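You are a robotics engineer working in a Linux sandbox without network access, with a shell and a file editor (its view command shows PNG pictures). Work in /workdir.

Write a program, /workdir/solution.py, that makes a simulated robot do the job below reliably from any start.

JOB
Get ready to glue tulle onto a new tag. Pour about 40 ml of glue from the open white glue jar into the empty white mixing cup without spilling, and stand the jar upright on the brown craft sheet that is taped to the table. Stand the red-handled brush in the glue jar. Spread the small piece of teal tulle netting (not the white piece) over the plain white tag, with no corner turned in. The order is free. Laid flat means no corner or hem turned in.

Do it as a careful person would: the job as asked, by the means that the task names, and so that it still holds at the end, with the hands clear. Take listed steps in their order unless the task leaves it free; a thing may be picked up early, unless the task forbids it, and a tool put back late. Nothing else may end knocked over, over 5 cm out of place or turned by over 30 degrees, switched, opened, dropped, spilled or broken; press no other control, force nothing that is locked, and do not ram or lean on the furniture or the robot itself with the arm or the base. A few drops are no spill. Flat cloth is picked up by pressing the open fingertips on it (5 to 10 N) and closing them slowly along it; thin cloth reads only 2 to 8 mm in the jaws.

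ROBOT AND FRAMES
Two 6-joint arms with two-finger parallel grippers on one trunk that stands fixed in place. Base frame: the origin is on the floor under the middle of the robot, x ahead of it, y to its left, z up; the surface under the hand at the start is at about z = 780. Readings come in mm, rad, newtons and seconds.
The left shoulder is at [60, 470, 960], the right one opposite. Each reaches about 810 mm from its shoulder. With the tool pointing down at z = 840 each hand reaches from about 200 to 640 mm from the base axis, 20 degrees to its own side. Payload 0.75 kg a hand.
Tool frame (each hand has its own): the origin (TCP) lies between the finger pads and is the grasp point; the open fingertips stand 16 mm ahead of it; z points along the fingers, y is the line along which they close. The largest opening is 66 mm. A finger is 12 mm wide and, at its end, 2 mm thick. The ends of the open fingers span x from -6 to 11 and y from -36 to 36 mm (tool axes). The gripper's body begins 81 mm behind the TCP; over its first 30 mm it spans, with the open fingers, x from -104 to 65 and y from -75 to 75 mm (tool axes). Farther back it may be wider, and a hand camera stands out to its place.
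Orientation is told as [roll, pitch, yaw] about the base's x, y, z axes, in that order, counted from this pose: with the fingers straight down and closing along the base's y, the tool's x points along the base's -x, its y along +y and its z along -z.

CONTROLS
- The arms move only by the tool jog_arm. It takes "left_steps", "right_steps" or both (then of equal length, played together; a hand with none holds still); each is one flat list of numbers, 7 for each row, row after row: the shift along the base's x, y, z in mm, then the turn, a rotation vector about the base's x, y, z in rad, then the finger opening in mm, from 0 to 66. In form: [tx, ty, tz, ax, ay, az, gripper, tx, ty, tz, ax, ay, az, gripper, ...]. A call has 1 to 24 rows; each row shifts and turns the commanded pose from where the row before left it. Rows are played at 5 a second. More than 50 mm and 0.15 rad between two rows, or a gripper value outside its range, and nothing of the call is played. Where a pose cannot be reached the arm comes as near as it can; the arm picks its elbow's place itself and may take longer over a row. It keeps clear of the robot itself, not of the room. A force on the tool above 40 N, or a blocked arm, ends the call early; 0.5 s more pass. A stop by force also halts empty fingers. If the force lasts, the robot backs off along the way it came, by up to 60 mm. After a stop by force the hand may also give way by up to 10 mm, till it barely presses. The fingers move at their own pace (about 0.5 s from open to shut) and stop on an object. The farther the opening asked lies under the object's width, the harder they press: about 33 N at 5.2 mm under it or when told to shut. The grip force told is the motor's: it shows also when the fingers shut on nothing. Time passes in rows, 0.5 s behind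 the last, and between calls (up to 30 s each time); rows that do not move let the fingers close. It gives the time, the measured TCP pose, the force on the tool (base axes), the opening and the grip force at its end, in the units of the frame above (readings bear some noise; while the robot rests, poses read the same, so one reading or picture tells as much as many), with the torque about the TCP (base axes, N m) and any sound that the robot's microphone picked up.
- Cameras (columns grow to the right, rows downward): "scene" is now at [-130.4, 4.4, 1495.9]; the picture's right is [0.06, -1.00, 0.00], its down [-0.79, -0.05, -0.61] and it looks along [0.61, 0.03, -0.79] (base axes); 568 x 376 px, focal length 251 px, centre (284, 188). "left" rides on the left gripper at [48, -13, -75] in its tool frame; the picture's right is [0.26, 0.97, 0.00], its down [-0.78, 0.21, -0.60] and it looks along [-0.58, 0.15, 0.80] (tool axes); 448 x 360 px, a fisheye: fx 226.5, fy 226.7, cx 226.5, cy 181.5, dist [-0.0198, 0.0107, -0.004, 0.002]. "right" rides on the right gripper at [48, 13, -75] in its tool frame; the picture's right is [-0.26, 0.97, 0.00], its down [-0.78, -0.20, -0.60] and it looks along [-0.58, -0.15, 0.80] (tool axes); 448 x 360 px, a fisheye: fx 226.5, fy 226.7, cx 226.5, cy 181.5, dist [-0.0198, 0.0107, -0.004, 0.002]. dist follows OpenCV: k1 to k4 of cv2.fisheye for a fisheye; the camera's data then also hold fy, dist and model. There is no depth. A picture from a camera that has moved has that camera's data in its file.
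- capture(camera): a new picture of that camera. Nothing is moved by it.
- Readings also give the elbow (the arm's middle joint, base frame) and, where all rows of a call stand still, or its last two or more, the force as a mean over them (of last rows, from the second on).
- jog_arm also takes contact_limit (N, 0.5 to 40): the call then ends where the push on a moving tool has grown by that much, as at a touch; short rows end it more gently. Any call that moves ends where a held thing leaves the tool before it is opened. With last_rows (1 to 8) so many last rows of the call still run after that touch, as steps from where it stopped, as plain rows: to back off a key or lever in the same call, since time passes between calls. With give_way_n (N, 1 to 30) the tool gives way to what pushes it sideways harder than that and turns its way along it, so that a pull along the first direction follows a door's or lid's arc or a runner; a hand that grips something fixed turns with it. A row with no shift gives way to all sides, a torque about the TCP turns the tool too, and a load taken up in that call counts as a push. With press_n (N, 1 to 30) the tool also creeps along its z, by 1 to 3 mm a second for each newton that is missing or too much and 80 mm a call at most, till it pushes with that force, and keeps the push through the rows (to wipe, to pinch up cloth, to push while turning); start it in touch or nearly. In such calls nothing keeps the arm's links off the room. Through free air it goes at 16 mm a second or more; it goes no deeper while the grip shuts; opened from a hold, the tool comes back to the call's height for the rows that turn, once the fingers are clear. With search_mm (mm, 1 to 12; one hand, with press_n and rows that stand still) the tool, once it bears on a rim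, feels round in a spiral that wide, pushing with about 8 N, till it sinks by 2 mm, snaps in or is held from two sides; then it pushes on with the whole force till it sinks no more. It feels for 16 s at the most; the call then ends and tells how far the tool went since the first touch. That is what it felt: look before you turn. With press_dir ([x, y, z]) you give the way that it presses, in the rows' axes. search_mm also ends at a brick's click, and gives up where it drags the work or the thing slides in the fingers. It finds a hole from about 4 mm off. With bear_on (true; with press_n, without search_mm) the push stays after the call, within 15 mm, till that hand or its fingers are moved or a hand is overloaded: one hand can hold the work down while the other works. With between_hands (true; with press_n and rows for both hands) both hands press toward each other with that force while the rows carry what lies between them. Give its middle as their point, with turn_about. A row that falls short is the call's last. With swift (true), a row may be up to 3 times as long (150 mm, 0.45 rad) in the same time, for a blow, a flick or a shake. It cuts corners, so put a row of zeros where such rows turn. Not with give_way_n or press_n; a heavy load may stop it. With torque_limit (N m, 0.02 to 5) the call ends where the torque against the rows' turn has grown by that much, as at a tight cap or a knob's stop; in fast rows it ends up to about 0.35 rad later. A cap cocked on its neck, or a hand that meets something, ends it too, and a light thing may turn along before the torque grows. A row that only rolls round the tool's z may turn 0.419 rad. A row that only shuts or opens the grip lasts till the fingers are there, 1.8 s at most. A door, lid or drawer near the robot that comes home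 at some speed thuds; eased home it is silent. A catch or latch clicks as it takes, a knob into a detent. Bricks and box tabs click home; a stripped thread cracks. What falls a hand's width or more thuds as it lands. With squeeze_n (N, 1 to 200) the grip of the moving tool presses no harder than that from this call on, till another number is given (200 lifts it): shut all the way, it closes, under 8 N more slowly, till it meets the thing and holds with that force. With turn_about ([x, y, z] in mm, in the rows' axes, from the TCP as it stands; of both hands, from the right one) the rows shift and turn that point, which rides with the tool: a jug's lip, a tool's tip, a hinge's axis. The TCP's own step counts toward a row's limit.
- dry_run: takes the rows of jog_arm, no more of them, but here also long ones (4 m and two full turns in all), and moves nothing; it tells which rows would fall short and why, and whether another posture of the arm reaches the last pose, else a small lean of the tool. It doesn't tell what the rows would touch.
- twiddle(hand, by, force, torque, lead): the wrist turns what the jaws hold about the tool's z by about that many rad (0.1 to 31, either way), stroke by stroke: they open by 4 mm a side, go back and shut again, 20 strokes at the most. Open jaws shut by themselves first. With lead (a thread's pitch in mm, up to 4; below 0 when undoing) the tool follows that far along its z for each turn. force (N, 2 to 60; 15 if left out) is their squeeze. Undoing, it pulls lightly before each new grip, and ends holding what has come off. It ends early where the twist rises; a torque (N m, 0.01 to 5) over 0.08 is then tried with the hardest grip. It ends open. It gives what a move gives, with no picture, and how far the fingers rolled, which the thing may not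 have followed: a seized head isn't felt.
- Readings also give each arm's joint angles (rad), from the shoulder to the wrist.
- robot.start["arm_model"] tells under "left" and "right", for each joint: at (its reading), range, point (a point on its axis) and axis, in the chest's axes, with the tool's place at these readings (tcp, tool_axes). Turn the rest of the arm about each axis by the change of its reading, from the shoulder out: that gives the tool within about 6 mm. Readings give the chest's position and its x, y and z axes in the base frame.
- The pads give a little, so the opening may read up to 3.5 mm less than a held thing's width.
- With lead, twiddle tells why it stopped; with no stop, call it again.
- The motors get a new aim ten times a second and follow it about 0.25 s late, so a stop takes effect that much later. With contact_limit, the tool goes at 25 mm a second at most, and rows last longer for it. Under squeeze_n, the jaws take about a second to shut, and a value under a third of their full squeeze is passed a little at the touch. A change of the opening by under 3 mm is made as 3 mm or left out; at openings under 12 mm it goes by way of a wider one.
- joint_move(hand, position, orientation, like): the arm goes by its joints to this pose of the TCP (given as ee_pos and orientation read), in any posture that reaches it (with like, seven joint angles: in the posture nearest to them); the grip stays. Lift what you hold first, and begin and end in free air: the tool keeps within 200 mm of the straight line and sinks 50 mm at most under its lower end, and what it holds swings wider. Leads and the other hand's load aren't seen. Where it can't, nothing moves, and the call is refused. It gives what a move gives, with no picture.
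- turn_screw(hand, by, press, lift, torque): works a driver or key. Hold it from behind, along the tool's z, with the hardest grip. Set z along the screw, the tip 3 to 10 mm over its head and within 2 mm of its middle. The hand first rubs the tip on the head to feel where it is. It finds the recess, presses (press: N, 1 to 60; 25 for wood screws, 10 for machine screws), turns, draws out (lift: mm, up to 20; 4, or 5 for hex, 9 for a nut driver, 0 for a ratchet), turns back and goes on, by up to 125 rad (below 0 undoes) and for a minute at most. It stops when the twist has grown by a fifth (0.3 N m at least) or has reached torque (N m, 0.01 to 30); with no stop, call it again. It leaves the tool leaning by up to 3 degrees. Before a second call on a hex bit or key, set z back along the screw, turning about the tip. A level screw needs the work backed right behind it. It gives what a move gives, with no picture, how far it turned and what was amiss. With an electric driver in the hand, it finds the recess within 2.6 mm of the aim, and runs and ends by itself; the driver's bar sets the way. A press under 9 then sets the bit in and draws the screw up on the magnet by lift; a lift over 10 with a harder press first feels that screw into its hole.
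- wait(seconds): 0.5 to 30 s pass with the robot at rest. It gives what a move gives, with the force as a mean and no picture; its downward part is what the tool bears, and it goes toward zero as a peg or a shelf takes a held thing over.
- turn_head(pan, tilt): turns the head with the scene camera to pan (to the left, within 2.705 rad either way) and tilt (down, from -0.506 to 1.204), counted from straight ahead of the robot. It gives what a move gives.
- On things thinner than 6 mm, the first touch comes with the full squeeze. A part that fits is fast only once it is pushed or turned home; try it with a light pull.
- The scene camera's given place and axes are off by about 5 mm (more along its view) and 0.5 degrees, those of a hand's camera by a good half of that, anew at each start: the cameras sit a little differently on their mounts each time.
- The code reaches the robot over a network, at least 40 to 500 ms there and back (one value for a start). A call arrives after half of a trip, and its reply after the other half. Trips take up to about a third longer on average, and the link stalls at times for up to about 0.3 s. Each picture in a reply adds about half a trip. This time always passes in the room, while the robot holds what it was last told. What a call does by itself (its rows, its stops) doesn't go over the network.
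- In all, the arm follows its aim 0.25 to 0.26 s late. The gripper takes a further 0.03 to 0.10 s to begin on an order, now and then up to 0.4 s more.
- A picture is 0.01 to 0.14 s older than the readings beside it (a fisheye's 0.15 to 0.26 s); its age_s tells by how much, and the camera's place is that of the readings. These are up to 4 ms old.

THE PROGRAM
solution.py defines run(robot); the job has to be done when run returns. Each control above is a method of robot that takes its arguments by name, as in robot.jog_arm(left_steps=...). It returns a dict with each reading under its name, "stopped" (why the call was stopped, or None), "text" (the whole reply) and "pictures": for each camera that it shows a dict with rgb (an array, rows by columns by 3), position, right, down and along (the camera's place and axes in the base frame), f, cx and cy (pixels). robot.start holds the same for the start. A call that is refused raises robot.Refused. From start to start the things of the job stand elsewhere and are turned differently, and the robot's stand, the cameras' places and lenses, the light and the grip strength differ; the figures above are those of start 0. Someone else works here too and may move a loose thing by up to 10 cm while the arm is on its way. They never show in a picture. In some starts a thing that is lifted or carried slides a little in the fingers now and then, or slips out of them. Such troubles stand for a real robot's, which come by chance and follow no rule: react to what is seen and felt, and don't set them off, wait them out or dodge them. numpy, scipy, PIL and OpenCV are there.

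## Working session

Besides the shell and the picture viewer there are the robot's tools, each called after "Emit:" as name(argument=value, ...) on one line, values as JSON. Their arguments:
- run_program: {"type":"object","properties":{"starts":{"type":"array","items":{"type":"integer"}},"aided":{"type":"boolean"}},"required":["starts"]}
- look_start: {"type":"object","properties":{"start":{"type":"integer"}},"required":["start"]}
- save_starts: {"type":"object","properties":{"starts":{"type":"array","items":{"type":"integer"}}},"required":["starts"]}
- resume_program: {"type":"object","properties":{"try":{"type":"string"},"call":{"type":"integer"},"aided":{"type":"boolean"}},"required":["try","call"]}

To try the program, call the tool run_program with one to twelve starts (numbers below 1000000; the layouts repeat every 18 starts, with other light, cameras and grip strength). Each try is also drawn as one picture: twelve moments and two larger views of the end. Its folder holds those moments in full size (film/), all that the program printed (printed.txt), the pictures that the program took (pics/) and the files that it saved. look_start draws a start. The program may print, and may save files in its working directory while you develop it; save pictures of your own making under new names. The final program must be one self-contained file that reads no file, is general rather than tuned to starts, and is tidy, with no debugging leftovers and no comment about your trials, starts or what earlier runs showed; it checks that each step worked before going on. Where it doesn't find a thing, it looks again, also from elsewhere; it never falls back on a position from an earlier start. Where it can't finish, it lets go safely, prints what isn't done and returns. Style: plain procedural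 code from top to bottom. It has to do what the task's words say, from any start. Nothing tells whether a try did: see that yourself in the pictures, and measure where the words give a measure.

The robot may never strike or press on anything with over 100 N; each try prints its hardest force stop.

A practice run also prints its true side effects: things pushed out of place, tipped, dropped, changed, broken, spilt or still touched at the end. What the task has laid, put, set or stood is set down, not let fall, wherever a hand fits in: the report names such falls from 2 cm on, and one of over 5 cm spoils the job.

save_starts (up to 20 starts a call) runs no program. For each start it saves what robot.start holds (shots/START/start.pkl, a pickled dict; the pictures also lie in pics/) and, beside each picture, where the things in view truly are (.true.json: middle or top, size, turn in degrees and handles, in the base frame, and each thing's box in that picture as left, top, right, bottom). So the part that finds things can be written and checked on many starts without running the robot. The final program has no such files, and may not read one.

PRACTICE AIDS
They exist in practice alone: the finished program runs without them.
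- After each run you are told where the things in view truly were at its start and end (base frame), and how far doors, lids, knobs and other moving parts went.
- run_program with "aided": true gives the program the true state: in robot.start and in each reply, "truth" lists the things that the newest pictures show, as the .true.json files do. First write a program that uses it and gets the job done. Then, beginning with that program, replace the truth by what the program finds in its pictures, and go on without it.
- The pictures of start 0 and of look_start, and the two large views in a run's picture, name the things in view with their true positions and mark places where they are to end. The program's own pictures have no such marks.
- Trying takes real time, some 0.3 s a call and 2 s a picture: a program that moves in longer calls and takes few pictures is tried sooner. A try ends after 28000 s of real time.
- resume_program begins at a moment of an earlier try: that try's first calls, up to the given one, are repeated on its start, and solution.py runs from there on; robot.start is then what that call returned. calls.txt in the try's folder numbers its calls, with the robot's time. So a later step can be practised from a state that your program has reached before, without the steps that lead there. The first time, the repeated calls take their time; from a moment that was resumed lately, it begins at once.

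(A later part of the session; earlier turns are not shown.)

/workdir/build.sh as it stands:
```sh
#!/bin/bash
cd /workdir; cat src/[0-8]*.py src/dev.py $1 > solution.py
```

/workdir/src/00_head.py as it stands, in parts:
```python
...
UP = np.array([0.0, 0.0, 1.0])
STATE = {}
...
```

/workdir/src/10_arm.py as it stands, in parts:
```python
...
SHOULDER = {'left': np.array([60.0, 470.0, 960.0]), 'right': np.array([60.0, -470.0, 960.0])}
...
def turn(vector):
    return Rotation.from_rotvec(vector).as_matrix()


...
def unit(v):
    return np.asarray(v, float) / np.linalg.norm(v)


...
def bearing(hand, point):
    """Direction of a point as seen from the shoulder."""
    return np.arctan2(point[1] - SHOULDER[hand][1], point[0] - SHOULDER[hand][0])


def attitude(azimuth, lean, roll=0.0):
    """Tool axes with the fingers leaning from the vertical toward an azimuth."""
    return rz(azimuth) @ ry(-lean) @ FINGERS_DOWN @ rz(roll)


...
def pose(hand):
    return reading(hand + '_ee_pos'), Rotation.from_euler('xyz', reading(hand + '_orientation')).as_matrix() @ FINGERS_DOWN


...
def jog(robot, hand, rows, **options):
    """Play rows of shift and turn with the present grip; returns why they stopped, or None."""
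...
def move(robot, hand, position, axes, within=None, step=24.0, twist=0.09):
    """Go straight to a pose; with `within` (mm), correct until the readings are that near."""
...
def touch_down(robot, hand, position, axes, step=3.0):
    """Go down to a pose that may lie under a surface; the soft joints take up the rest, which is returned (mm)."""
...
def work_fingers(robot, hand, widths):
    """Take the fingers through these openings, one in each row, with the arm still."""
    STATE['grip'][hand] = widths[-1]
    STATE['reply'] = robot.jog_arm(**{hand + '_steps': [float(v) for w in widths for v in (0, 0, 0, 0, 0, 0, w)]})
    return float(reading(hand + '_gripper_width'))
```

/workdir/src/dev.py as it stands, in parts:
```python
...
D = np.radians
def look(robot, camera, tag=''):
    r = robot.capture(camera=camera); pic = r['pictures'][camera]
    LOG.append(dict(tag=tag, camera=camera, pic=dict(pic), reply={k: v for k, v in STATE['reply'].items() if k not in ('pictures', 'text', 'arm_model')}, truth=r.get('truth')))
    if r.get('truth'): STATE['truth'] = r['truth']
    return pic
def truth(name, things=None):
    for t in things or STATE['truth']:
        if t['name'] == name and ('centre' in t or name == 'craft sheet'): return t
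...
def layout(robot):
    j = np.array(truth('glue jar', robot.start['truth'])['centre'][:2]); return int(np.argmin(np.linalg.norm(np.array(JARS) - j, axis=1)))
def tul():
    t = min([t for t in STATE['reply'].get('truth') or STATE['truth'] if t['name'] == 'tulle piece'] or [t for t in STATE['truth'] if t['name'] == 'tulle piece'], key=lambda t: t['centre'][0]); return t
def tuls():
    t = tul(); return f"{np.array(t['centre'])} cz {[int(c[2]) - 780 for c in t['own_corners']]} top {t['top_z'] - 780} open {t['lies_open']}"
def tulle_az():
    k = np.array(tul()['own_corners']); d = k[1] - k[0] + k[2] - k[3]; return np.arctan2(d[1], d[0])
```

```bash
cd /workdir
cat > tools/e13.py <<'E'
def state():
    t = tul(); k = np.array(t['own_corners']); c = np.array(t['centre']); i = k[:, 2].argmax(); c[2] = 782
    return c, unit(np.r_[(k[i] - k[i - 2])[:2], 0]), t['lies_open'], k[i, 2] - 780
def upright(h, c, d):
    az = bearing(h, c); a = np.arctan2(d[1], d[0]) + np.pi / 2
    return attitude(az + (a - az + np.pi / 2) % np.pi - np.pi / 2, 0)
def done(robot, h, name):
    move(robot, h, pose(h)[0] + UP * 50, pose(h)[1], step=8); look(robot, h, name); print(name, tuls())
    return state()[2] > 0.93 and state()[3] < 18
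def tamp(robot, h):
    c, d, _, _ = state(); R = upright(h, c, d); STATE['grip'][h] = 50; g = c + 2 * d + UP * 16
    move(robot, h, g + UP * 50, R, within=2); touch_down(robot, h, g - UP * 4, R)
    return done(robot, h, 'TAMP')
def stroke(robot, h):
    c, d, _, _ = state(); R = turn(np.cross(d, UP) * D(3)) @ upright(h, c, d); STATE['grip'][h] = 10; g = c - 3 * d + UP * 16
    move(robot, h, g + UP * 50, R, within=2); move(robot, h, g + UP * 15, R, within=2, step=8); touch_down(robot, h, g - UP * 5, R)
    STATE['reply'] = robot.jog_arm(left_steps=[float(v) for w in range(14, 67, 4) for v in (*(2 * d), 0, 0, 0, w)]); STATE['grip'][h] = 66
    return done(robot, h, 'STROKE')
def repinch(robot, h):
    c, d, _, _ = state(); R = upright(h, c, d); STATE['grip'][h] = 34; g = c + UP * 16
    move(robot, h, g + UP * 50, R, within=2); move(robot, h, g + UP * 15, R, within=2, step=8); touch_down(robot, h, g - UP * 7, R); z = pose(h)[0]
    print('  w', work_fingers(robot, h, [w for w in np.arange(30, 3, -4) for _ in (0, 1)] + [0] * 3))
    move(robot, h, z + UP * 15, R, step=5, within=3); move(robot, h, z + UP * 4, R, step=3, within=1.5)
    work_fingers(robot, h, list(range(6, 67, 6)))
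    return done(robot, h, 'REPINCH')
def trial(robot):
    h = 'left'; look(robot, h); print(tuls())
    for f in (tamp, stroke, stroke, repinch, stroke):
        if f(robot, h): break
E
./build.sh tools/e13.py; tail -1 runs/013_start0/calls.txt runs/013_start3/calls.txt runs/011_start10/calls.txt 2>/dev/null || for r in 013_start0 013_start3 011_start10; do tail -n1 runs/$r/calls.txt; done
```

```text
42 79.8 s capture
46 91.7 s capture
38 86.2 s capture
```

Emit:
resume_program(try="013_start0", call=41, aided=true)

```text
start 0: the program ran to its end; ended at 160 s after 47 calls; force stops 0; side effects: none; picture: runs/014_start0/film.png
truly, at the start (base frame, mm): glue jar middle [492.0, 261.0, 822.0], turned 80.0 degrees; mixing cup middle [362.0, 340.0, 805.0], turned 40.0 degrees; craft sheet top [740.0, 120.0, 780.0], turned -90.0 degrees; glue brush middle [338.0, -5.0, 785.0], turned -90.0 degrees; tulle piece middle [490.0, -1.0, 783.0], its own corners [[450.0, 30.0, 780.0], [461.0, -42.0, 781.0], [530.0, -34.0, 781.0], [518.0, 41.0, 782.0]], 99% lying open; white chipboard tag top [370.0, 116.0, 781.0], turned -138.0 degrees; white chipboard tag middle [370.0, 116.0, 781.0], turned -138.0 degrees
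truly, at the end (base frame, mm): glue jar middle [492.0, 261.0, 822.0], turned 80.0 degrees; mixing cup middle [362.0, 340.0, 805.0], turned 40.0 degrees; craft sheet top [740.0, 120.0, 780.0], turned -90.0 degrees; glue brush middle [338.0, -5.0, 785.0], turned -90.0 degrees; tulle piece middle [393.0, 103.0, 789.0], its own corners [[373.0, 106.0, 813.0], [398.0, 51.0, 793.0], [432.0, 110.0, 796.0], [384.0, 155.0, 792.0]], 74% lying open; white chipboard tag top [386.0, 111.0, 781.0], turned -139.0 degrees; white chipboard tag middle [386.0, 111.0, 781.0], turned -139.0 degrees; decorated tag middle [736.0, 99.0, 792.0], turned -87.0 degrees; paper towel middle [689.0, -149.0, 782.0], its own corners [[661.0, -66.0, 782.0], [611.0, -188.0, 781.0], [717.0, -232.0, 780.0], [768.0, -110.0, 781.0]], 100% lying open; tulle piece middle [688.0, 341.0, 783.0], its own corners [[625.0, 386.0, 781.0], [628.0, 288.0, 781.0], [750.0, 288.0, 781.0], [747.0, 395.0, 782.0]], 92% lying open; heat tool middle [647.0, -429.0, 805.0], turned -65.0 degrees; glue jar lid middle [827.0, -25.0, 787.0], turned -90.0 degrees
truly, parts that move: heat tool switch slides from 0 (shut) to 10 (open) mm: 0 at the start, 0 to 0 on the way, 0 at the end
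```

Emit:
resume_program(try="013_start3", call=45, aided=true)

```text
start 3: the program ran to its end; ended at 164 s after 48 calls; force stops 0; side effects: none; picture: runs/015_start3/film.png
truly, at the start (base frame, mm): glue jar middle [483.0, 422.0, 822.0], turned -56.0 degrees; mixing cup middle [300.0, 343.0, 805.0], turned -153.0 degrees; craft sheet top [690.0, -30.0, 780.0], turned -90.0 degrees; glue brush middle [288.0, -155.0, 785.0], turned -90.0 degrees; tulle piece middle [440.0, -151.0, 783.0], its own corners [[400.0, -120.0, 780.0], [411.0, -192.0, 781.0], [480.0, -184.0, 781.0], [468.0, -109.0, 782.0]], 99% lying open; white chipboard tag top [353.0, 182.0, 781.0], turned 12.0 degrees; white chipboard tag middle [353.0, 182.0, 781.0], turned 12.0 degrees
truly, at the end (base frame, mm): glue jar middle [483.0, 422.0, 822.0], turned -56.0 degrees; mixing cup middle [300.0, 343.0, 805.0], turned -153.0 degrees; craft sheet top [690.0, -30.0, 780.0], turned -90.0 degrees; glue brush middle [288.0, -155.0, 785.0], turned -90.0 degrees; tulle piece middle [360.0, 187.0, 786.0], its own corners [[319.0, 208.0, 786.0], [339.0, 141.0, 786.0], [403.0, 167.0, 790.0], [382.0, 231.0, 791.0]], 90% lying open; white chipboard tag middle [365.0, 162.0, 781.0], turned 12.0 degrees; brown chipboard tag middle [600.0, 330.0, 781.0], turned -87.0 degrees; tulle piece middle [638.0, 191.0, 783.0], its own corners [[575.0, 236.0, 781.0], [578.0, 139.0, 781.0], [700.0, 138.0, 781.0], [697.0, 245.0, 782.0]], 92% lying open; dream stamp middle [750.0, 335.0, 793.0], turned -84.0 degrees; decorated tag middle [685.0, -51.0, 792.0], turned -87.0 degrees; thanks stamp middle [740.0, 425.0, 793.0], turned -93.0 degrees
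```

```bash
cd /workdir; ls -d runs/01[4-9]*; cat runs/01[4-9]*/dev.txt
```

```text
runs/014_start0
runs/015_start3
[394. 105. 788.] cz [31, 2, 4, 12] top 31.0 open 0.81
TAMP [397. 102. 788.] cz [30, 2, 3, 12] top 30.0 open 0.82
STROKE [398. 100. 788.] cz [31, 2, 3, 13] top 31.0 open 0.82
STROKE [401.  98. 787.] cz [29, 2, 3, 14] top 29.0 open 0.82
  w 1.4
REPINCH [392. 102. 790.] cz [23, 24, 5, 14] top 24.0 open 0.71
STROKE [393. 103. 789.] cz [33, 13, 16, 12] top 33.0 open 0.74
[353. 186. 788.] cz [9, 3, 7, 30] top 30.0 open 0.79
TAMP [353. 188. 788.] cz [16, 2, 7, 21] top 21.0 open 0.81
STROKE [355. 180. 789.] cz [19, 7, 9, 29] top 29.0 open 0.8
STROKE [356. 178. 789.] cz [20, 6, 11, 28] top 28.0 open 0.79
  w 1.6
REPINCH [363. 191. 788.] cz [6, 3, 20, 22] top 22.0 open 0.78
STROKE [360. 187. 786.] cz [6, 6, 10, 11] top 14.0 open 0.9
```

```bash
cd /workdir
cat > tools/e14.py <<'E'
def trial(robot):
    L = layout(robot); h = 'right'
    # edge index (from own corner i to i+1), inset of the TCP from that edge, opening, fold across (0) or along (1) the edge, shift along edge
    edge, inset, opening, along, shift = {3: (0, 8, 26, 0, 0), 11: (1, 8, 26, 0, 0), 12: (2, 8, 26, 0, 0), 1: (3, 8, 26, 0, 0), 6: (0, 3, 20, 0, 0), 7: (1, 3, 20, 0, 0), 10: (2, 3, 20, 0, 0), 13: (3, 3, 20, 0, 0), 14: (3, 4, 24, 1, 0), 15: (1, 4, 24, 1, 0)}[L]
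    STATE['reply'] = robot.turn_head(pan=2, tilt=-0.5)
    k = np.array(tul()['own_corners']); c = np.array(tul()['centre']); e = unit(np.r_[(k[(edge + 1) % 4] - k[edge])[:2], 0]); m = (k[(edge + 1) % 4] + k[edge]) / 2; m[2] = 781
    inward = np.cross(UP, e); inward *= np.sign(inward @ (c - m)); p = m + inset * inward
    a = np.arctan2(*(e if along else inward)[1::-1]); az = bearing(h, p); R = attitude(az + (a - az + np.pi / 2) % np.pi - np.pi / 2, 0)
    print('L', L, edge, inset, opening, along, 'r', np.hypot(*(p - SHOULDER[h])[:2]).round())
    STATE['grip'][h] = opening; g = p + UP * 16
    move(robot, h, g + UP * 50, R); move(robot, h, g + UP * 15, R, within=2, step=15)
    s = touch_down(robot, h, g - UP * 7, R); z = pose(h)[0]; look(robot, h, 'down')
    w = work_fingers(robot, h, [w for w in np.arange(opening - 4, 3, -4) for _ in (0, 1)] + [0] * 3); look(robot, h, 'shut'); print(f' s {s:.0f} w {w} off {z - g}', tuls())
    move(robot, h, z + UP * 40, R, step=6, within=5); look(robot, h, 'lift'); print(' lift', tuls())
    move(robot, h, z + UP * 15, R, step=6); move(robot, h, z + UP * 3, R, step=3, within=1.5)
    work_fingers(robot, h, list(np.arange(6, opening + 7, 5)) + [opening + 6] * 2)
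    move(robot, h, z + UP * 50, R, step=6); look(robot, h, 'up'); print(' PLACED', tuls())
E
./build.sh tools/e14.py
```

```text
(no output)
```

Emit:
run_program(starts=[1,3,6,7,10,11,12,13,14,15], aided=true)

```text
start 1: the program ran to its end; ended at 43 s after 17 calls; force stops 0; side effects: none; picture: runs/016_start1/film.png
truly, at the start (base frame, mm): glue jar middle [459.0, 446.0, 822.0], turned -43.0 degrees; mixing cup middle [308.0, 271.0, 805.0], turned -146.0 degrees; craft sheet top [690.0, 70.0, 780.0], turned -90.0 degrees; glue brush middle [288.0, -55.0, 785.0], turned -90.0 degrees; tulle piece middle [440.0, -51.0, 783.0], its own corners [[400.0, -20.0, 780.0], [411.0, -92.0, 781.0], [480.0, -84.0, 781.0], [468.0, -9.0, 782.0]], 99% lying open; white chipboard tag top [448.0, 129.0, 781.0], turned -145.0 degrees; white chipboard tag middle [448.0, 129.0, 781.0], turned -145.0 degrees
truly, at the end (base frame, mm): glue jar middle [459.0, 446.0, 822.0], turned -43.0 degrees; mixing cup middle [308.0, 271.0, 805.0], turned -146.0 degrees; craft sheet top [690.0, 70.0, 780.0], turned -90.0 degrees; glue brush middle [288.0, -55.0, 785.0], turned -90.0 degrees; tulle piece middle [455.0, -49.0, 783.0], its own corners [[413.0, -20.0, 781.0], [426.0, -90.0, 781.0], [495.0, -82.0, 781.0], [481.0, -6.0, 784.0]], 100% lying open; white chipboard tag top [448.0, 129.0, 781.0], turned -145.0 degrees; white chipboard tag middle [448.0, 129.0, 781.0], turned -145.0 degrees; decorated tag middle [685.0, 49.0, 792.0], turned -87.0 degrees; paper towel middle [639.0, -199.0, 782.0], its own corners [[611.0, -116.0, 782.0], [561.0, -238.0, 781.0], [668.0, -282.0, 780.0], [718.0, -160.0, 781.0]], 100% lying open; tulle piece middle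 [638.0, 291.0, 783.0], its own corners [[575.0, 336.0, 781.0], [578.0, 239.0, 781.0], [700.0, 238.0, 781.0], [697.0, 345.0, 782.0]], 92% lying open

start 3: the program ran to its end; ended at 25 s after 16 calls; force stops 0; side effects: none; picture: runs/016_start3/film.png
truly, at the start (base frame, mm): glue jar middle [483.0, 422.0, 822.0], turned -56.0 degrees; mixing cup middle [300.0, 343.0, 805.0], turned -153.0 degrees; craft sheet top [690.0, -30.0, 780.0], turned -90.0 degrees; glue brush middle [288.0, -155.0, 785.0], turned -90.0 degrees; tulle piece middle [440.0, -151.0, 783.0], its own corners [[400.0, -120.0, 780.0], [411.0, -192.0, 781.0], [480.0, -184.0, 781.0], [468.0, -109.0, 782.0]], 99% lying open; white chipboard tag top [353.0, 182.0, 781.0], turned 12.0 degrees; white chipboard tag middle [353.0, 182.0, 781.0], turned 12.0 degrees
truly, at the end (base frame, mm): glue jar middle [483.0, 422.0, 822.0], turned -56.0 degrees; mixing cup middle [300.0, 343.0, 805.0], turned -153.0 degrees; glue brush middle [288.0, -155.0, 785.0], turned -90.0 degrees; tulle piece middle [440.0, -142.0, 784.0], its own corners [[396.0, -121.0, 780.0], [415.0, -184.0, 780.0], [483.0, -168.0, 780.0], [461.0, -97.0, 781.0]], 95% lying open; white chipboard tag top [353.0, 182.0, 781.0], turned 12.0 degrees; paper towel middle [639.0, -299.0, 782.0], its own corners [[611.0, -216.0, 782.0], [561.0, -338.0, 781.0], [668.0, -382.0, 780.0], [718.0, -260.0, 781.0]], 100% lying open; decorated tag middle [685.0, -51.0, 792.0], turned -87.0 degrees; white chipboard tag middle [353.0, 182.0, 781.0], turned 12.0 degrees; glue jar lid middle [777.0, -175.0, 787.0], turned -90.0 degrees; tulle piece middle [638.0, 191.0, 783.0], its own corners [[575.0, 236.0,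 781.0], [578.0, 139.0, 781.0], [700.0, 138.0, 781.0], [697.0, 245.0, 782.0]], 92% lying open

start 6: the program ran to its end; ended at 34 s after 20 calls; force stops 0; side effects: none; picture: runs/016_start6/film.png
truly, at the start (base frame, mm): glue jar middle [405.0, 181.0, 822.0], turned -79.0 degrees; mixing cup middle [359.0, 297.0, 805.0], turned 107.0 degrees; craft sheet top [690.0, 70.0, 780.0], turned -90.0 degrees; glue brush middle [288.0, -55.0, 785.0], turned -90.0 degrees; tulle piece middle [440.0, -51.0, 783.0], its own corners [[400.0, -20.0, 780.0], [411.0, -92.0, 781.0], [480.0, -84.0, 781.0], [468.0, -9.0, 782.0]], 99% lying open; white chipboard tag top [377.0, 74.0, 781.0], turned -86.0 degrees; white chipboard tag middle [377.0, 74.0, 781.0], turned -86.0 degrees
truly, at the end (base frame, mm): glue jar middle [405.0, 181.0, 822.0], turned -79.0 degrees; mixing cup middle [359.0, 297.0, 805.0], turned 107.0 degrees; craft sheet top [690.0, 70.0, 780.0], turned -90.0 degrees; glue brush middle [288.0, -55.0, 785.0], turned -90.0 degrees; tulle piece middle [439.0, -51.0, 784.0], its own corners [[395.0, -27.0, 780.0], [421.0, -85.0, 799.0], [480.0, -80.0, 780.0], [462.0, -7.0, 782.0]], 93% lying open; white chipboard tag top [377.0, 74.0, 781.0], turned -86.0 degrees; white chipboard tag middle [377.0, 74.0, 781.0], turned -86.0 degrees; paper towel middle [639.0, -199.0, 782.0], its own corners [[611.0, -116.0, 782.0], [561.0, -238.0, 781.0], [668.0, -282.0, 780.0], [718.0, -160.0, 781.0]], 100% lying open; decorated tag middle [685.0, 49.0, 792.0], turned -87.0 degrees; glue jar lid middle [777.0, -75.0, 787.0], turned -90.0 degrees; tulle piece middle [638.0, 291.0, 783.0], its own corners [[575.0, 336.0, 781.0], [578.0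, 239.0, 781.0], [700.0, 238.0, 781.0], [697.0, 345.0, 782.0]], 92% lying open

start 7: the program ran to its end; ended at 32 s after 22 calls; force stops 0; side effects: none; picture: runs/016_start7/film.png
truly, at the start (base frame, mm): glue jar middle [437.0, 342.0, 822.0], turned 111.0 degrees; mixing cup middle [314.0, 261.0, 805.0], turned -131.0 degrees; craft sheet top [690.0, 70.0, 780.0], turned -90.0 degrees; glue brush middle [288.0, -55.0, 785.0], turned -90.0 degrees; tulle piece middle [440.0, -51.0, 783.0], its own corners [[400.0, -20.0, 780.0], [411.0, -92.0, 781.0], [480.0, -84.0, 781.0], [468.0, -9.0, 782.0]], 99% lying open; white chipboard tag top [464.0, 196.0, 782.0], turned -22.0 degrees; white chipboard tag middle [464.0, 196.0, 781.0], turned -22.0 degrees; brown chipboard tag middle [600.0, 430.0, 781.0], turned -87.0 degrees; tulle piece middle [638.0, 291.0, 783.0], its own corners [[575.0, 336.0, 781.0], [578.0, 238.0, 781.0], [700.0, 238.0, 781.0], [697.0, 345.0, 782.0]], 92% lying open
truly, at the end (base frame, mm): glue jar middle [437.0, 342.0, 822.0], turned 111.0 degrees; mixing cup middle [314.0, 261.0, 805.0], turned -131.0 degrees; glue brush middle [288.0, -55.0, 785.0], turned -90.0 degrees; tulle piece middle [447.0, -50.0, 783.0], its own corners [[408.0, -18.0, 781.0], [416.0, -89.0, 780.0], [485.0, -85.0, 781.0], [477.0, -8.0, 783.0]], 99% lying open; white chipboard tag top [464.0, 196.0, 782.0], turned -22.0 degrees; paper towel middle [639.0, -199.0, 782.0], its own corners [[611.0, -116.0, 782.0], [561.0, -238.0, 781.0], [667.0, -282.0, 780.0], [718.0, -160.0, 781.0]], 100% lying open; decorated tag middle [685.0, 49.0, 792.0], turned -87.0 degrees; white chipboard tag middle [464.0, 196.0, 781.0], turned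 -22.0 degrees; glue jar lid middle [777.0, -75.0, 787.0], turned -90.0 degrees; brown chipboard tag middle [600.0, 430.0, 781.0], turned -87.0 degrees; tulle piece middle [638.0, 291.0, 783.0], its own corners [[575.0, 336.0, 781.0], [578.0, 238.0, 781.0], [700.0, 238.0, 781.0], [697.0, 345.0, 782.0]], 92% lying open

start 10: the program ran to its end; ended at 25 s after 18 calls; force stops 0; side effects: none; picture: runs/016_start10/film.png
truly, at the start (base frame, mm): glue jar middle [419.0, 249.0, 822.0], turned 84.0 degrees; mixing cup middle [309.0, 356.0, 805.0], turned -153.0 degrees; craft sheet top [690.0, 70.0, 780.0], turned -90.0 degrees; glue brush middle [288.0, -55.0, 785.0], turned -90.0 degrees; tulle piece middle [440.0, -51.0, 783.0], its own corners [[400.0, -20.0, 780.0], [411.0, -92.0, 781.0], [480.0, -84.0, 781.0], [468.0, -9.0, 782.0]], 99% lying open; white chipboard tag top [433.0, 109.0, 781.0], turned 47.0 degrees; white chipboard tag middle [433.0, 109.0, 781.0], turned 47.0 degrees
truly, at the end (base frame, mm): glue jar middle [419.0, 249.0, 822.0], turned 84.0 degrees; mixing cup middle [309.0, 356.0, 805.0], turned -153.0 degrees; glue brush middle [288.0, -55.0, 785.0], turned -90.0 degrees; tulle piece middle [442.0, -51.0, 784.0], its own corners [[402.0, -20.0, 780.0], [412.0, -91.0, 783.0], [481.0, -82.0, 787.0], [471.0, -10.0, 782.0]], 96% lying open; white chipboard tag top [433.0, 109.0, 781.0], turned 47.0 degrees; white chipboard tag middle [433.0, 109.0, 781.0], turned 47.0 degrees; paper towel middle [639.0, -199.0, 782.0], its own corners [[611.0, -116.0, 782.0], [561.0, -238.0, 781.0], [667.0, -282.0, 780.0], [718.0, -160.0, 781.0]], 100% lying open; decorated tag middle [685.0, 49.0, 792.0], turned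 -87.0 degrees; glue jar lid middle [777.0, -75.0, 787.0], turned -90.0 degrees; tulle piece middle [638.0, 291.0, 783.0], its own corners [[575.0, 336.0, 781.0], [578.0, 238.0, 781.0], [700.0, 238.0, 781.0], [697.0, 345.0, 782.0]], 92% lying open

start 11: the program ran to its end; ended at 26 s after 15 calls; force stops 0; side effects: none; picture: runs/016_start11/film.png
truly, at the start (base frame, mm): glue jar middle [423.0, 470.0, 822.0], turned 128.0 degrees; mixing cup middle [271.0, 485.0, 805.0], turned -111.0 degrees; craft sheet top [690.0, -30.0, 780.0], turned -90.0 degrees; glue brush middle [288.0, -155.0, 785.0], turned -90.0 degrees; tulle piece middle [440.0, -151.0, 783.0], its own corners [[400.0, -120.0, 780.0], [411.0, -192.0, 781.0], [480.0, -184.0, 781.0], [468.0, -109.0, 782.0]], 99% lying open; white chipboard tag top [352.0, 313.0, 781.0], turned 139.0 degrees; heat tool switch middle [602.0, -590.0, 834.0], slid to 0.0 (shut 0.0, open 10.0); heat tool middle [597.0, -579.0, 805.0], turned -65.0 degrees; paper towel middle [639.0, -299.0, 782.0], its own corners [[611.0, -216.0, 782.0], [561.0, -338.0, 781.0], [668.0, -382.0, 780.0], [718.0, -260.0, 781.0]], 100% lying open; white chipboard tag middle [352.0, 313.0, 781.0], turned 139.0 degrees; sponge middle [715.0, -580.0, 796.0]
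truly, at the end (base frame, mm): glue jar middle [423.0, 470.0, 822.0], turned 128.0 degrees; mixing cup middle [271.0, 485.0, 805.0], turned -111.0 degrees; glue brush middle [288.0, -155.0, 785.0], turned -90.0 degrees; tulle piece middle [441.0, -151.0, 785.0], its own corners [[399.0, -126.0, 782.0], [415.0, -180.0, 785.0], [477.0, -184.0, 787.0], [467.0, -108.0, 781.0]], 90% lying open; white chipboard tag top [352.0, 313.0, 781.0], turned 139.0 degrees; paper towel middle [639.0, -299.0, 782.0], its own corners [[611.0, -216.0, 782.0], [561.0, -338.0, 781.0], [668.0, -382.0, 780.0], [718.0, -260.0, 781.0]], 100% lying open; decorated tag middle [685.0, -51.0, 792.0], turned -87.0 degrees; glue jar lid middle [777.0, -175.0, 787.0], turned -90.0 degrees; white chipboard tag middle [352.0, 313.0, 781.0], turned 139.0 degrees
truly, parts that move: heat tool switch slides from 0 (shut) to 10 (open) mm: 0 at the start, 0 to 0 on the way, 0 at the end

start 12: the program ran to its end; ended at 26 s after 15 calls; force stops 0; side effects: none; picture: runs/016_start12/film.png
truly, at the start (base frame, mm): glue jar middle [388.0, 258.0, 822.0], turned 92.0 degrees; mixing cup middle [357.0, 429.0, 805.0], turned 167.0 degrees; craft sheet top [690.0, -30.0, 780.0], turned -90.0 degrees; glue brush middle [288.0, -155.0, 785.0], turned -90.0 degrees; tulle piece middle [440.0, -151.0, 783.0], its own corners [[400.0, -120.0, 780.0], [411.0, -192.0, 781.0], [480.0, -184.0, 781.0], [468.0, -109.0, 782.0]], 99% lying open; white chipboard tag top [353.0, 127.0, 781.0], turned -144.0 degrees; white chipboard tag middle [353.0, 127.0, 781.0], turned -144.0 degrees
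truly, at the end (base frame, mm): glue jar middle [388.0, 258.0, 822.0], turned 92.0 degrees; mixing cup middle [357.0, 429.0, 805.0], turned 167.0 degrees; glue brush middle [288.0, -155.0, 785.0], turned -90.0 degrees; tulle piece middle [443.0, -147.0, 787.0], its own corners [[415.0, -114.0, 805.0], [407.0, -178.0, 781.0], [476.0, -179.0, 787.0], [477.0, -117.0, 786.0]], 82% lying open; white chipboard tag top [353.0, 127.0, 781.0], turned -144.0 degrees; paper towel middle [639.0, -299.0, 782.0], its own corners [[611.0, -216.0, 782.0], [561.0, -338.0, 781.0], [667.0, -382.0, 780.0], [718.0, -260.0, 781.0]], 100% lying open; decorated tag middle [685.0, -51.0, 792.0], turned -87.0 degrees; white chipboard tag middle [353.0, 127.0, 781.0], turned -144.0 degrees; glue jar lid middle [777.0, -175.0, 787.0], turned -90.0 degrees; tulle piece middle [638.0, 191.0, 783.0], its own corners [[575.0, 236.0, 781.0], [578.0, 138.0, 781.0], [700.0, 138.0, 781.0], [697.0, 245.0, 782.0]], 92% lying open; rinse jar middle [835.0, -400.0, 829.0], turned -90.0 degrees

start 13: the program ran to its end; ended at 29 s after 19 calls; force stops 0; side effects: none; picture: runs/016_start13/film.png
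truly, at the start (base frame, mm): glue jar middle [421.0, 244.0, 822.0], turned -7.0 degrees; mixing cup middle [284.0, 288.0, 805.0], turned 35.0 degrees; craft sheet top [690.0, 70.0, 780.0], turned -90.0 degrees; glue brush middle [288.0, -55.0, 785.0], turned -90.0 degrees; tulle piece middle [440.0, -51.0, 783.0], its own corners [[400.0, -20.0, 780.0], [411.0, -92.0, 781.0], [480.0, -84.0, 781.0], [468.0, -9.0, 782.0]], 99% lying open; white chipboard tag top [343.0, 151.0, 781.0], turned 95.0 degrees; heat tool switch middle [602.0, -490.0, 834.0], slid to 0.0 (shut 0.0, open 10.0); heat tool middle [597.0, -479.0, 805.0], turned -65.0 degrees; white chipboard tag middle [343.0, 151.0, 781.0], turned 95.0 degrees; sponge middle [715.0, -480.0, 796.0]; paper towel middle [639.0, -199.0, 782.0], its own corners [[611.0, -116.0, 782.0], [561.0, -238.0, 781.0], [668.0, -282.0, 780.0], [718.0, -160.0, 781.0]], 100% lying open
truly, at the end (base frame, mm): glue jar middle [421.0, 244.0, 822.0], turned -7.0 degrees; mixing cup middle [284.0, 288.0, 805.0], turned 35.0 degrees; craft sheet top [690.0, 70.0, 780.0], turned -90.0 degrees; glue brush middle [288.0, -55.0, 785.0], turned -90.0 degrees; tulle piece middle [449.0, -48.0, 783.0], its own corners [[408.0, -18.0, 781.0], [420.0, -88.0, 781.0], [489.0, -80.0, 781.0], [476.0, -4.0, 783.0]], 100% lying open; white chipboard tag top [343.0, 151.0, 781.0], turned 95.0 degrees; white chipboard tag middle [343.0, 151.0, 781.0], turned 95.0 degrees; decorated tag middle [685.0, 49.0, 792.0], turned -87.0 degrees; paper towel middle [639.0, -199.0, 782.0], its own corners [[611.0, -116.0, 782.0], [561.0, -238.0, 781.0], [668.0, -282.0, 780.0], [718.0, -160.0, 781.0]], 100% lying open; tulle piece middle [638.0, 291.0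, 783.0], its own corners [[575.0, 336.0, 781.0], [578.0, 239.0, 781.0], [700.0, 238.0, 781.0], [697.0, 345.0, 782.0]], 92% lying open
truly, parts that move: heat tool switch slides from 0 (shut) to 10 (open) mm: 0 at the start, 0 to 0 on the way, 0 at the end

start 14: the program ran to its end; ended at 25 s after 18 calls; force stops 0; side effects: none; picture: runs/016_start14/film.png
truly, at the start (base frame, mm): glue jar middle [463.0, 307.0, 822.0], turned -150.0 degrees; mixing cup middle [425.0, 441.0, 805.0], turned 167.0 degrees; craft sheet top [690.0, 70.0, 780.0], turned -90.0 degrees; glue brush middle [288.0, -55.0, 785.0], turned -90.0 degrees; tulle piece middle [440.0, -51.0, 783.0], its own corners [[400.0, -20.0, 780.0], [411.0, -92.0, 781.0], [480.0, -84.0, 781.0], [468.0, -9.0, 782.0]], 99% lying open; white chipboard tag top [330.0, 206.0, 781.0], turned 110.0 degrees; white chipboard tag middle [330.0, 206.0, 781.0], turned 110.0 degrees; brown chipboard tag middle [600.0, 430.0, 781.0], turned -87.0 degrees
truly, at the end (base frame, mm): glue jar middle [463.0, 307.0, 822.0], turned -150.0 degrees; mixing cup middle [425.0, 441.0, 805.0], turned 167.0 degrees; glue brush middle [288.0, -55.0, 785.0], turned -90.0 degrees; tulle piece middle [446.0, -52.0, 785.0], its own corners [[403.0, -28.0, 785.0], [426.0, -97.0, 780.0], [492.0, -76.0, 781.0], [455.0, -21.0, 806.0]], 89% lying open; white chipboard tag top [330.0, 206.0, 781.0], turned 110.0 degrees; white chipboard tag middle [330.0, 206.0, 781.0], turned 110.0 degrees; decorated tag middle [685.0, 49.0, 792.0], turned -87.0 degrees; paper towel middle [639.0, -199.0, 782.0], its own corners [[611.0, -116.0, 782.0], [561.0, -238.0, 781.0], [668.0, -282.0, 780.0], [718.0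, -160.0, 781.0]], 100% lying open; glue jar lid middle [777.0, -75.0, 787.0], turned -90.0 degrees; tulle piece middle [638.0, 291.0, 783.0], its own corners [[575.0, 336.0, 781.0], [578.0, 239.0, 781.0], [700.0, 238.0, 781.0], [697.0, 345.0, 782.0]], 92% lying open; brown chipboard tag middle [600.0, 430.0, 781.0], turned -87.0 degrees

start 15: the program ran to its end; ended at 24 s after 16 calls; force stops 0; side effects: none; picture: runs/016_start15/film.png
truly, at the start (base frame, mm): glue jar middle [443.0, 182.0, 822.0], turned -88.0 degrees; mixing cup middle [287.0, 153.0, 805.0], turned 162.0 degrees; craft sheet top [690.0, 70.0, 780.0], turned -90.0 degrees; glue brush middle [288.0, -55.0, 785.0], turned -90.0 degrees; tulle piece middle [440.0, -51.0, 783.0], its own corners [[400.0, -20.0, 780.0], [411.0, -92.0, 781.0], [480.0, -84.0, 781.0], [468.0, -9.0, 782.0]], 99% lying open; white chipboard tag top [450.0, 74.0, 782.0], turned 106.0 degrees; white chipboard tag middle [450.0, 74.0, 781.0], turned 106.0 degrees; tulle piece middle [638.0, 291.0, 783.0], its own corners [[575.0, 336.0, 781.0], [578.0, 239.0, 781.0], [700.0, 238.0, 781.0], [697.0, 345.0, 782.0]], 92% lying open; brown chipboard tag middle [600.0, 430.0, 781.0], turned -87.0 degrees
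truly, at the end (base frame, mm): glue jar middle [443.0, 182.0, 822.0], turned -88.0 degrees; mixing cup middle [287.0, 153.0, 805.0], turned 162.0 degrees; glue brush middle [288.0, -55.0, 785.0], turned -90.0 degrees; tulle piece middle [443.0, -49.0, 783.0], its own corners [[406.0, -15.0, 781.0], [410.0, -88.0, 780.0], [478.0, -86.0, 786.0], [475.0, -10.0, 783.0]], 99% lying open; white chipboard tag top [450.0, 74.0, 782.0], turned 106.0 degrees; white chipboard tag middle [450.0, 74.0, 781.0], turned 106.0 degrees; paper towel middle [639.0, -199.0, 782.0], its own corners [[611.0, -116.0, 782.0], [561.0, -238.0, 781.0], [668.0, -282.0, 780.0], [718.0, -160.0, 781.0]], 100% lying open; decorated tag middle [685.0, 49.0, 792.0], turned -87.0 degrees; glue jar lid middle [777.0, -75.0, 787.0], turned -90.0 degrees; tulle piece middle [638.0, 291.0, 783.0], its own corners [[575.0, 336.0, 781.0], [578.0, 239.0, 781.0], [700.0, 238.0, 781.0], [697.0, 345.0, 782.0]], 92% lying open; brown chipboard tag middle [600.0, 430.0, 781.0], turned -87.0 degrees; heat tool middle [597.0, -479.0, 805.0], turned -65.0 degrees; heat tool switch middle [602.0, -490.0, 834.0], slid to 0.0 (shut 0.0, open 10.0); rinse jar middle [835.0, -300.0, 829.0], turned -90.0 degrees
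truly, parts that move: heat tool switch slides from 0 (shut) to 10 (open) mm: 0 at the start, 0 to 0 on the way, 0 at the end
```

```bash
cd /workdir; cat runs/016*/dev.txt
```

```text
L 1 3 8 26 0 r 584.0
 s 6 w 0.0 off [ 0.7  2.2 -0.7] [455. -48. 782.] cz [0, 1, 1, 4] top 12.0 open 0.99
 lift [455. -49. 783.] cz [1, 1, 1, 4] top 10.0 open 1.0
 PLACED [455. -49. 783.] cz [1, 1, 1, 4] top 10.0 open 1.0
L 10 2 3 20 0 r 590.0
 s 4 w 1.3 off [ 0.1 -0.6 -2.5] [442. -50. 786.] cz [2, 20, 10, 5] top 26.0 open 0.85
 lift [443. -54. 814.] cz [24, 46, 27, 6] top 57.0 open 0.67
 PLACED [442. -51. 784.] cz [0, 3, 7, 2] top 11.0 open 0.96
L 11 1 8 26 0 r 482.0
 s 7 w 1.5 off [ 2.5  3.  -0.1] [ 443. -156.  787.] cz [13, 1, 10, 0] top 21.0 open 0.73
 lift [ 439. -156.  825.] cz [44, 28, 42, 61] top 61.0 open 0.71
 PLACED [ 441. -151.  785.] cz [2, 5, 7, 1] top 13.0 open 0.9
L 12 2 8 26 0 r 518.0
 s 8 w 1.5 off [0.8 0.9 0.5] [ 443. -148.  786.] cz [32, 2, 10, 5] top 32.0 open 0.7
 lift [ 443. -146.  824.] cz [51, 52, 48, 20] top 60.0 open 0.76
 PLACED [ 443. -147.  787.] cz [25, 1, 7, 6] top 27.0 open 0.82
L 13 3 3 20 0 r 587.0
 s 8 w 0.0 off [1.3 2.7 1.5] [450. -47. 782.] cz [0, 1, 1, 4] top 10.0 open 0.99
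 lift [450. -47. 783.] cz [1, 1, 1, 3] top 10.0 open 0.98
 PLACED [449. -48. 783.] cz [1, 1, 1, 3] top 10.0 open 1.0
L 14 3 4 24 1 r 587.0
 s 3 w 0.6 off [ 0.4  0.3 -3.7] [439. -41. 784.] cz [5, 0, 1, 23] top 23.0 open 0.83
 lift [441. -39. 800.] cz [44, 0, 1, 58] top 58.0 open 0.66
 PLACED [446. -52. 785.] cz [5, 0, 1, 26] top 26.0 open 0.89
L 15 1 4 24 1 r 545.0
 s 6 w 1.5 off [ 0.9  0.  -1.3] [443. -55. 783.] cz [2, 11, 13, 3] top 13.0 open 0.89
 lift [440. -69. 800.] cz [0, 52, 46, 1] top 52.0 open 0.67
 PLACED [443. -49. 783.] cz [1, 0, 6, 3] top 8.0 open 0.99
L 3 0 8 26 0 r 474.0
 s 6 w 1.4 off [ 1.7  1.5 -1.2] [ 439. -146.  787.] cz [4, 2, 14, 9] top 26.0 open 0.78
 lift [ 440. -150.  821.] cz [18, 25, 53, 32] top 62.0 open 0.69
 PLACED [ 440. -142.  784.] cz [0, 0, 0, 1] top 12.0 open 0.95
L 6 0 3 20 0 r 541.0
 s 5 w 0.9 off [ 0.2 -2.1 -1.7] [438. -47. 788.] cz [0, 18, 16, 1] top 23.0 open 0.79
 lift [437. -48. 817.] cz [7, 46, 51, 16] top 58.0 open 0.57
 PLACED [439. -51. 784.] cz [0, 19, 0, 2] top 19.0 open 0.93
L 7 1 3 20 0 r 545.0
 s 8 w 0.0 off [-0.4  0.6  1.5] [450. -48. 782.] cz [1, 0, 2, 3] top 9.0 open 1.0
 lift [449. -49. 783.] cz [1, 0, 2, 3] top 9.0 open 1.0
 PLACED [447. -50. 783.] cz [1, 0, 1, 3] top 9.0 open 0.99
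```

```bash
cd /workdir
cat > tools/e15.py <<'E'
def reach(h, c, az):
    return next(D(l) for l in range(0, 70, 2) if np.linalg.norm(c + UP * 30 - 216 * attitude(az, D(l))[:, 2] - SHOULDER[h]) < 587)
def wrap(a, period=2 * np.pi): return (a + period / 2) % period - period / 2
def trial(robot):
    L = layout(robot); h = 'left'
    edge, inside, outside, spin = {0: (3, 16, 8, 0), 1: (3, 22, 8, 0), 6: (3, 12, 8, 0), 7: (3, 16, 8, 1), 10: (1, 16, 8, 1), 3: (3, 22, 8, 1), 11: (1, 22, 8, 1), 12: (1, 12, 8, 1), 13: (0, 16, 8, 0), 14: (2, 16, 8, 0)}[L]
    tag = truth('white chipboard tag')
    move(robot, 'right', [300, -470, 1050], attitude(0, 0)); STATE['reply'] = robot.turn_head(pan=0.1, tilt=0.9); look(robot, 'scene')
    tag = tag or truth('white chipboard tag'); yaw = D(tag['yaw']) + np.pi / 2; tag = np.array(tag['centre'])
    STATE['reply'] = robot.turn_head(pan=2, tilt=-0.5)
    c = np.array(tul()['centre']); c[2] = 781
    if spin:
        to = np.r_[c[0], -46, 781]; R = attitude(bearing('right', to) + D(30), 0); STATE['grip']['right'] = 0; g = c + UP * 16
        move(robot, 'right', g + UP * 60, R); move(robot, 'right', g + UP * 20, R, within=3)
        s = touch_down(robot, 'right', g - UP * 5, R)
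        jog(robot, 'right', [np.r_[(to - c) / 18, 0, 0, D(-61) / 18]] * 18)
        move(robot, 'right', pose('right')[0] + UP * 60, pose('right')[1], step=8); look(robot, 'right', 'dragged'); print(f' DRAGGED {s:.0f}', tuls(), np.degrees(tulle_az()).round())
        move(robot, 'right', [300, -470, 1050], attitude(0, 0))
    tilt = 0; opening = inside + outside
    for attempt in range(4):
        k = np.array(tul()['own_corners']); c = np.array(tul()['centre']); e = unit(np.r_[(k[(edge + 1) % 4] - k[edge])[:2], 0]); m = (k[(edge + 1) % 4] + k[edge]) / 2; m[2] = 781
        inward = np.cross(UP, e); inward *= np.sign(inward @ (c - m)); p = m + (inside - outside) / 2 * inward
        az = bearing(h, p); az += wrap(np.arctan2(e[1], e[0]) - az, np.pi); lean = reach(h, p, az)
        R = turn(np.cross(UP, inward) * D(tilt)) @ attitude(az, lean); tip = 16 * R[:, 2] - UP * 6 * np.sin(lean); g = p - tip
        STATE['grip'][h] = opening
        if attempt == 0: print('L', L, edge, inside, outside, spin, 'lean', round(np.degrees(lean)), 'off', round(np.degrees(az - bearing(h, p)))); move(robot, h, g + UP * 90, R)
        move(robot, h, g + UP * 20, R, within=3, step=15)
        s = touch_down(robot, h, g - UP * 7, R); z = pose(h)[0]; look(robot, h, 'down'); c = np.array(tul()['centre'])
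        w = work_fingers(robot, h, [w for w in np.arange(opening - 4, 3, -4) for _ in (0, 1)] + [0] * 3); look(robot, h, 'shut')
        slid = (c - np.array(tul()['centre'])) @ inward
        print(f' tilt {tilt} s {s:.0f} w {w} slid {slid:.0f} miss {(z - g) @ inward:.0f}', tuls())
        move(robot, h, z + UP * (90 if w > 0.3 else 30), R, step=8, within=6); look(robot, h, 'lift')
        if tul()['centre'][2] > 797: break
        tilt += -2 if slid > 4 else 2
    else: return
    print(' hang', tuls()); side = R[:, 1] @ inward
    az = bearing(h, tag); az += wrap(yaw + np.pi / 2 - az, np.pi); R = attitude(az, 0); inward = np.sign(side) * R[:, 1]
    g = tag - inward * 27; g[2] = z[2] + tip[2] + 16 + 4
    st = move(robot, h, g + UP * 85 + inward * 75, R, step=15)
    if st: print(st)
    move(robot, h, g + UP * 45 + inward * 60, R, step=8); move(robot, h, g + UP * 8 + inward * 20, R, step=8); move(robot, h, g, R, step=4, within=1.5); look(robot, h, 'laid'); print(' laid', tuls())
    work_fingers(robot, h, [6, 12, 12]); print(' open', tuls())
    move(robot, h, g - inward * 22 + UP * 2, R, step=4)
    move(robot, h, g - inward * 22 + UP * 50, R, step=8); look(robot, h, 'up'); print(' PLACED', tuls(), 'off', (np.array(tul()['centre']) - tag) @ np.array([inward, np.cross(UP, inward)]).T, 'turn', np.degrees(wrap(tulle_az() - yaw, np.pi / 2)).round())
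E
./build.sh tools/e15.py
```

```text
(no output)
```

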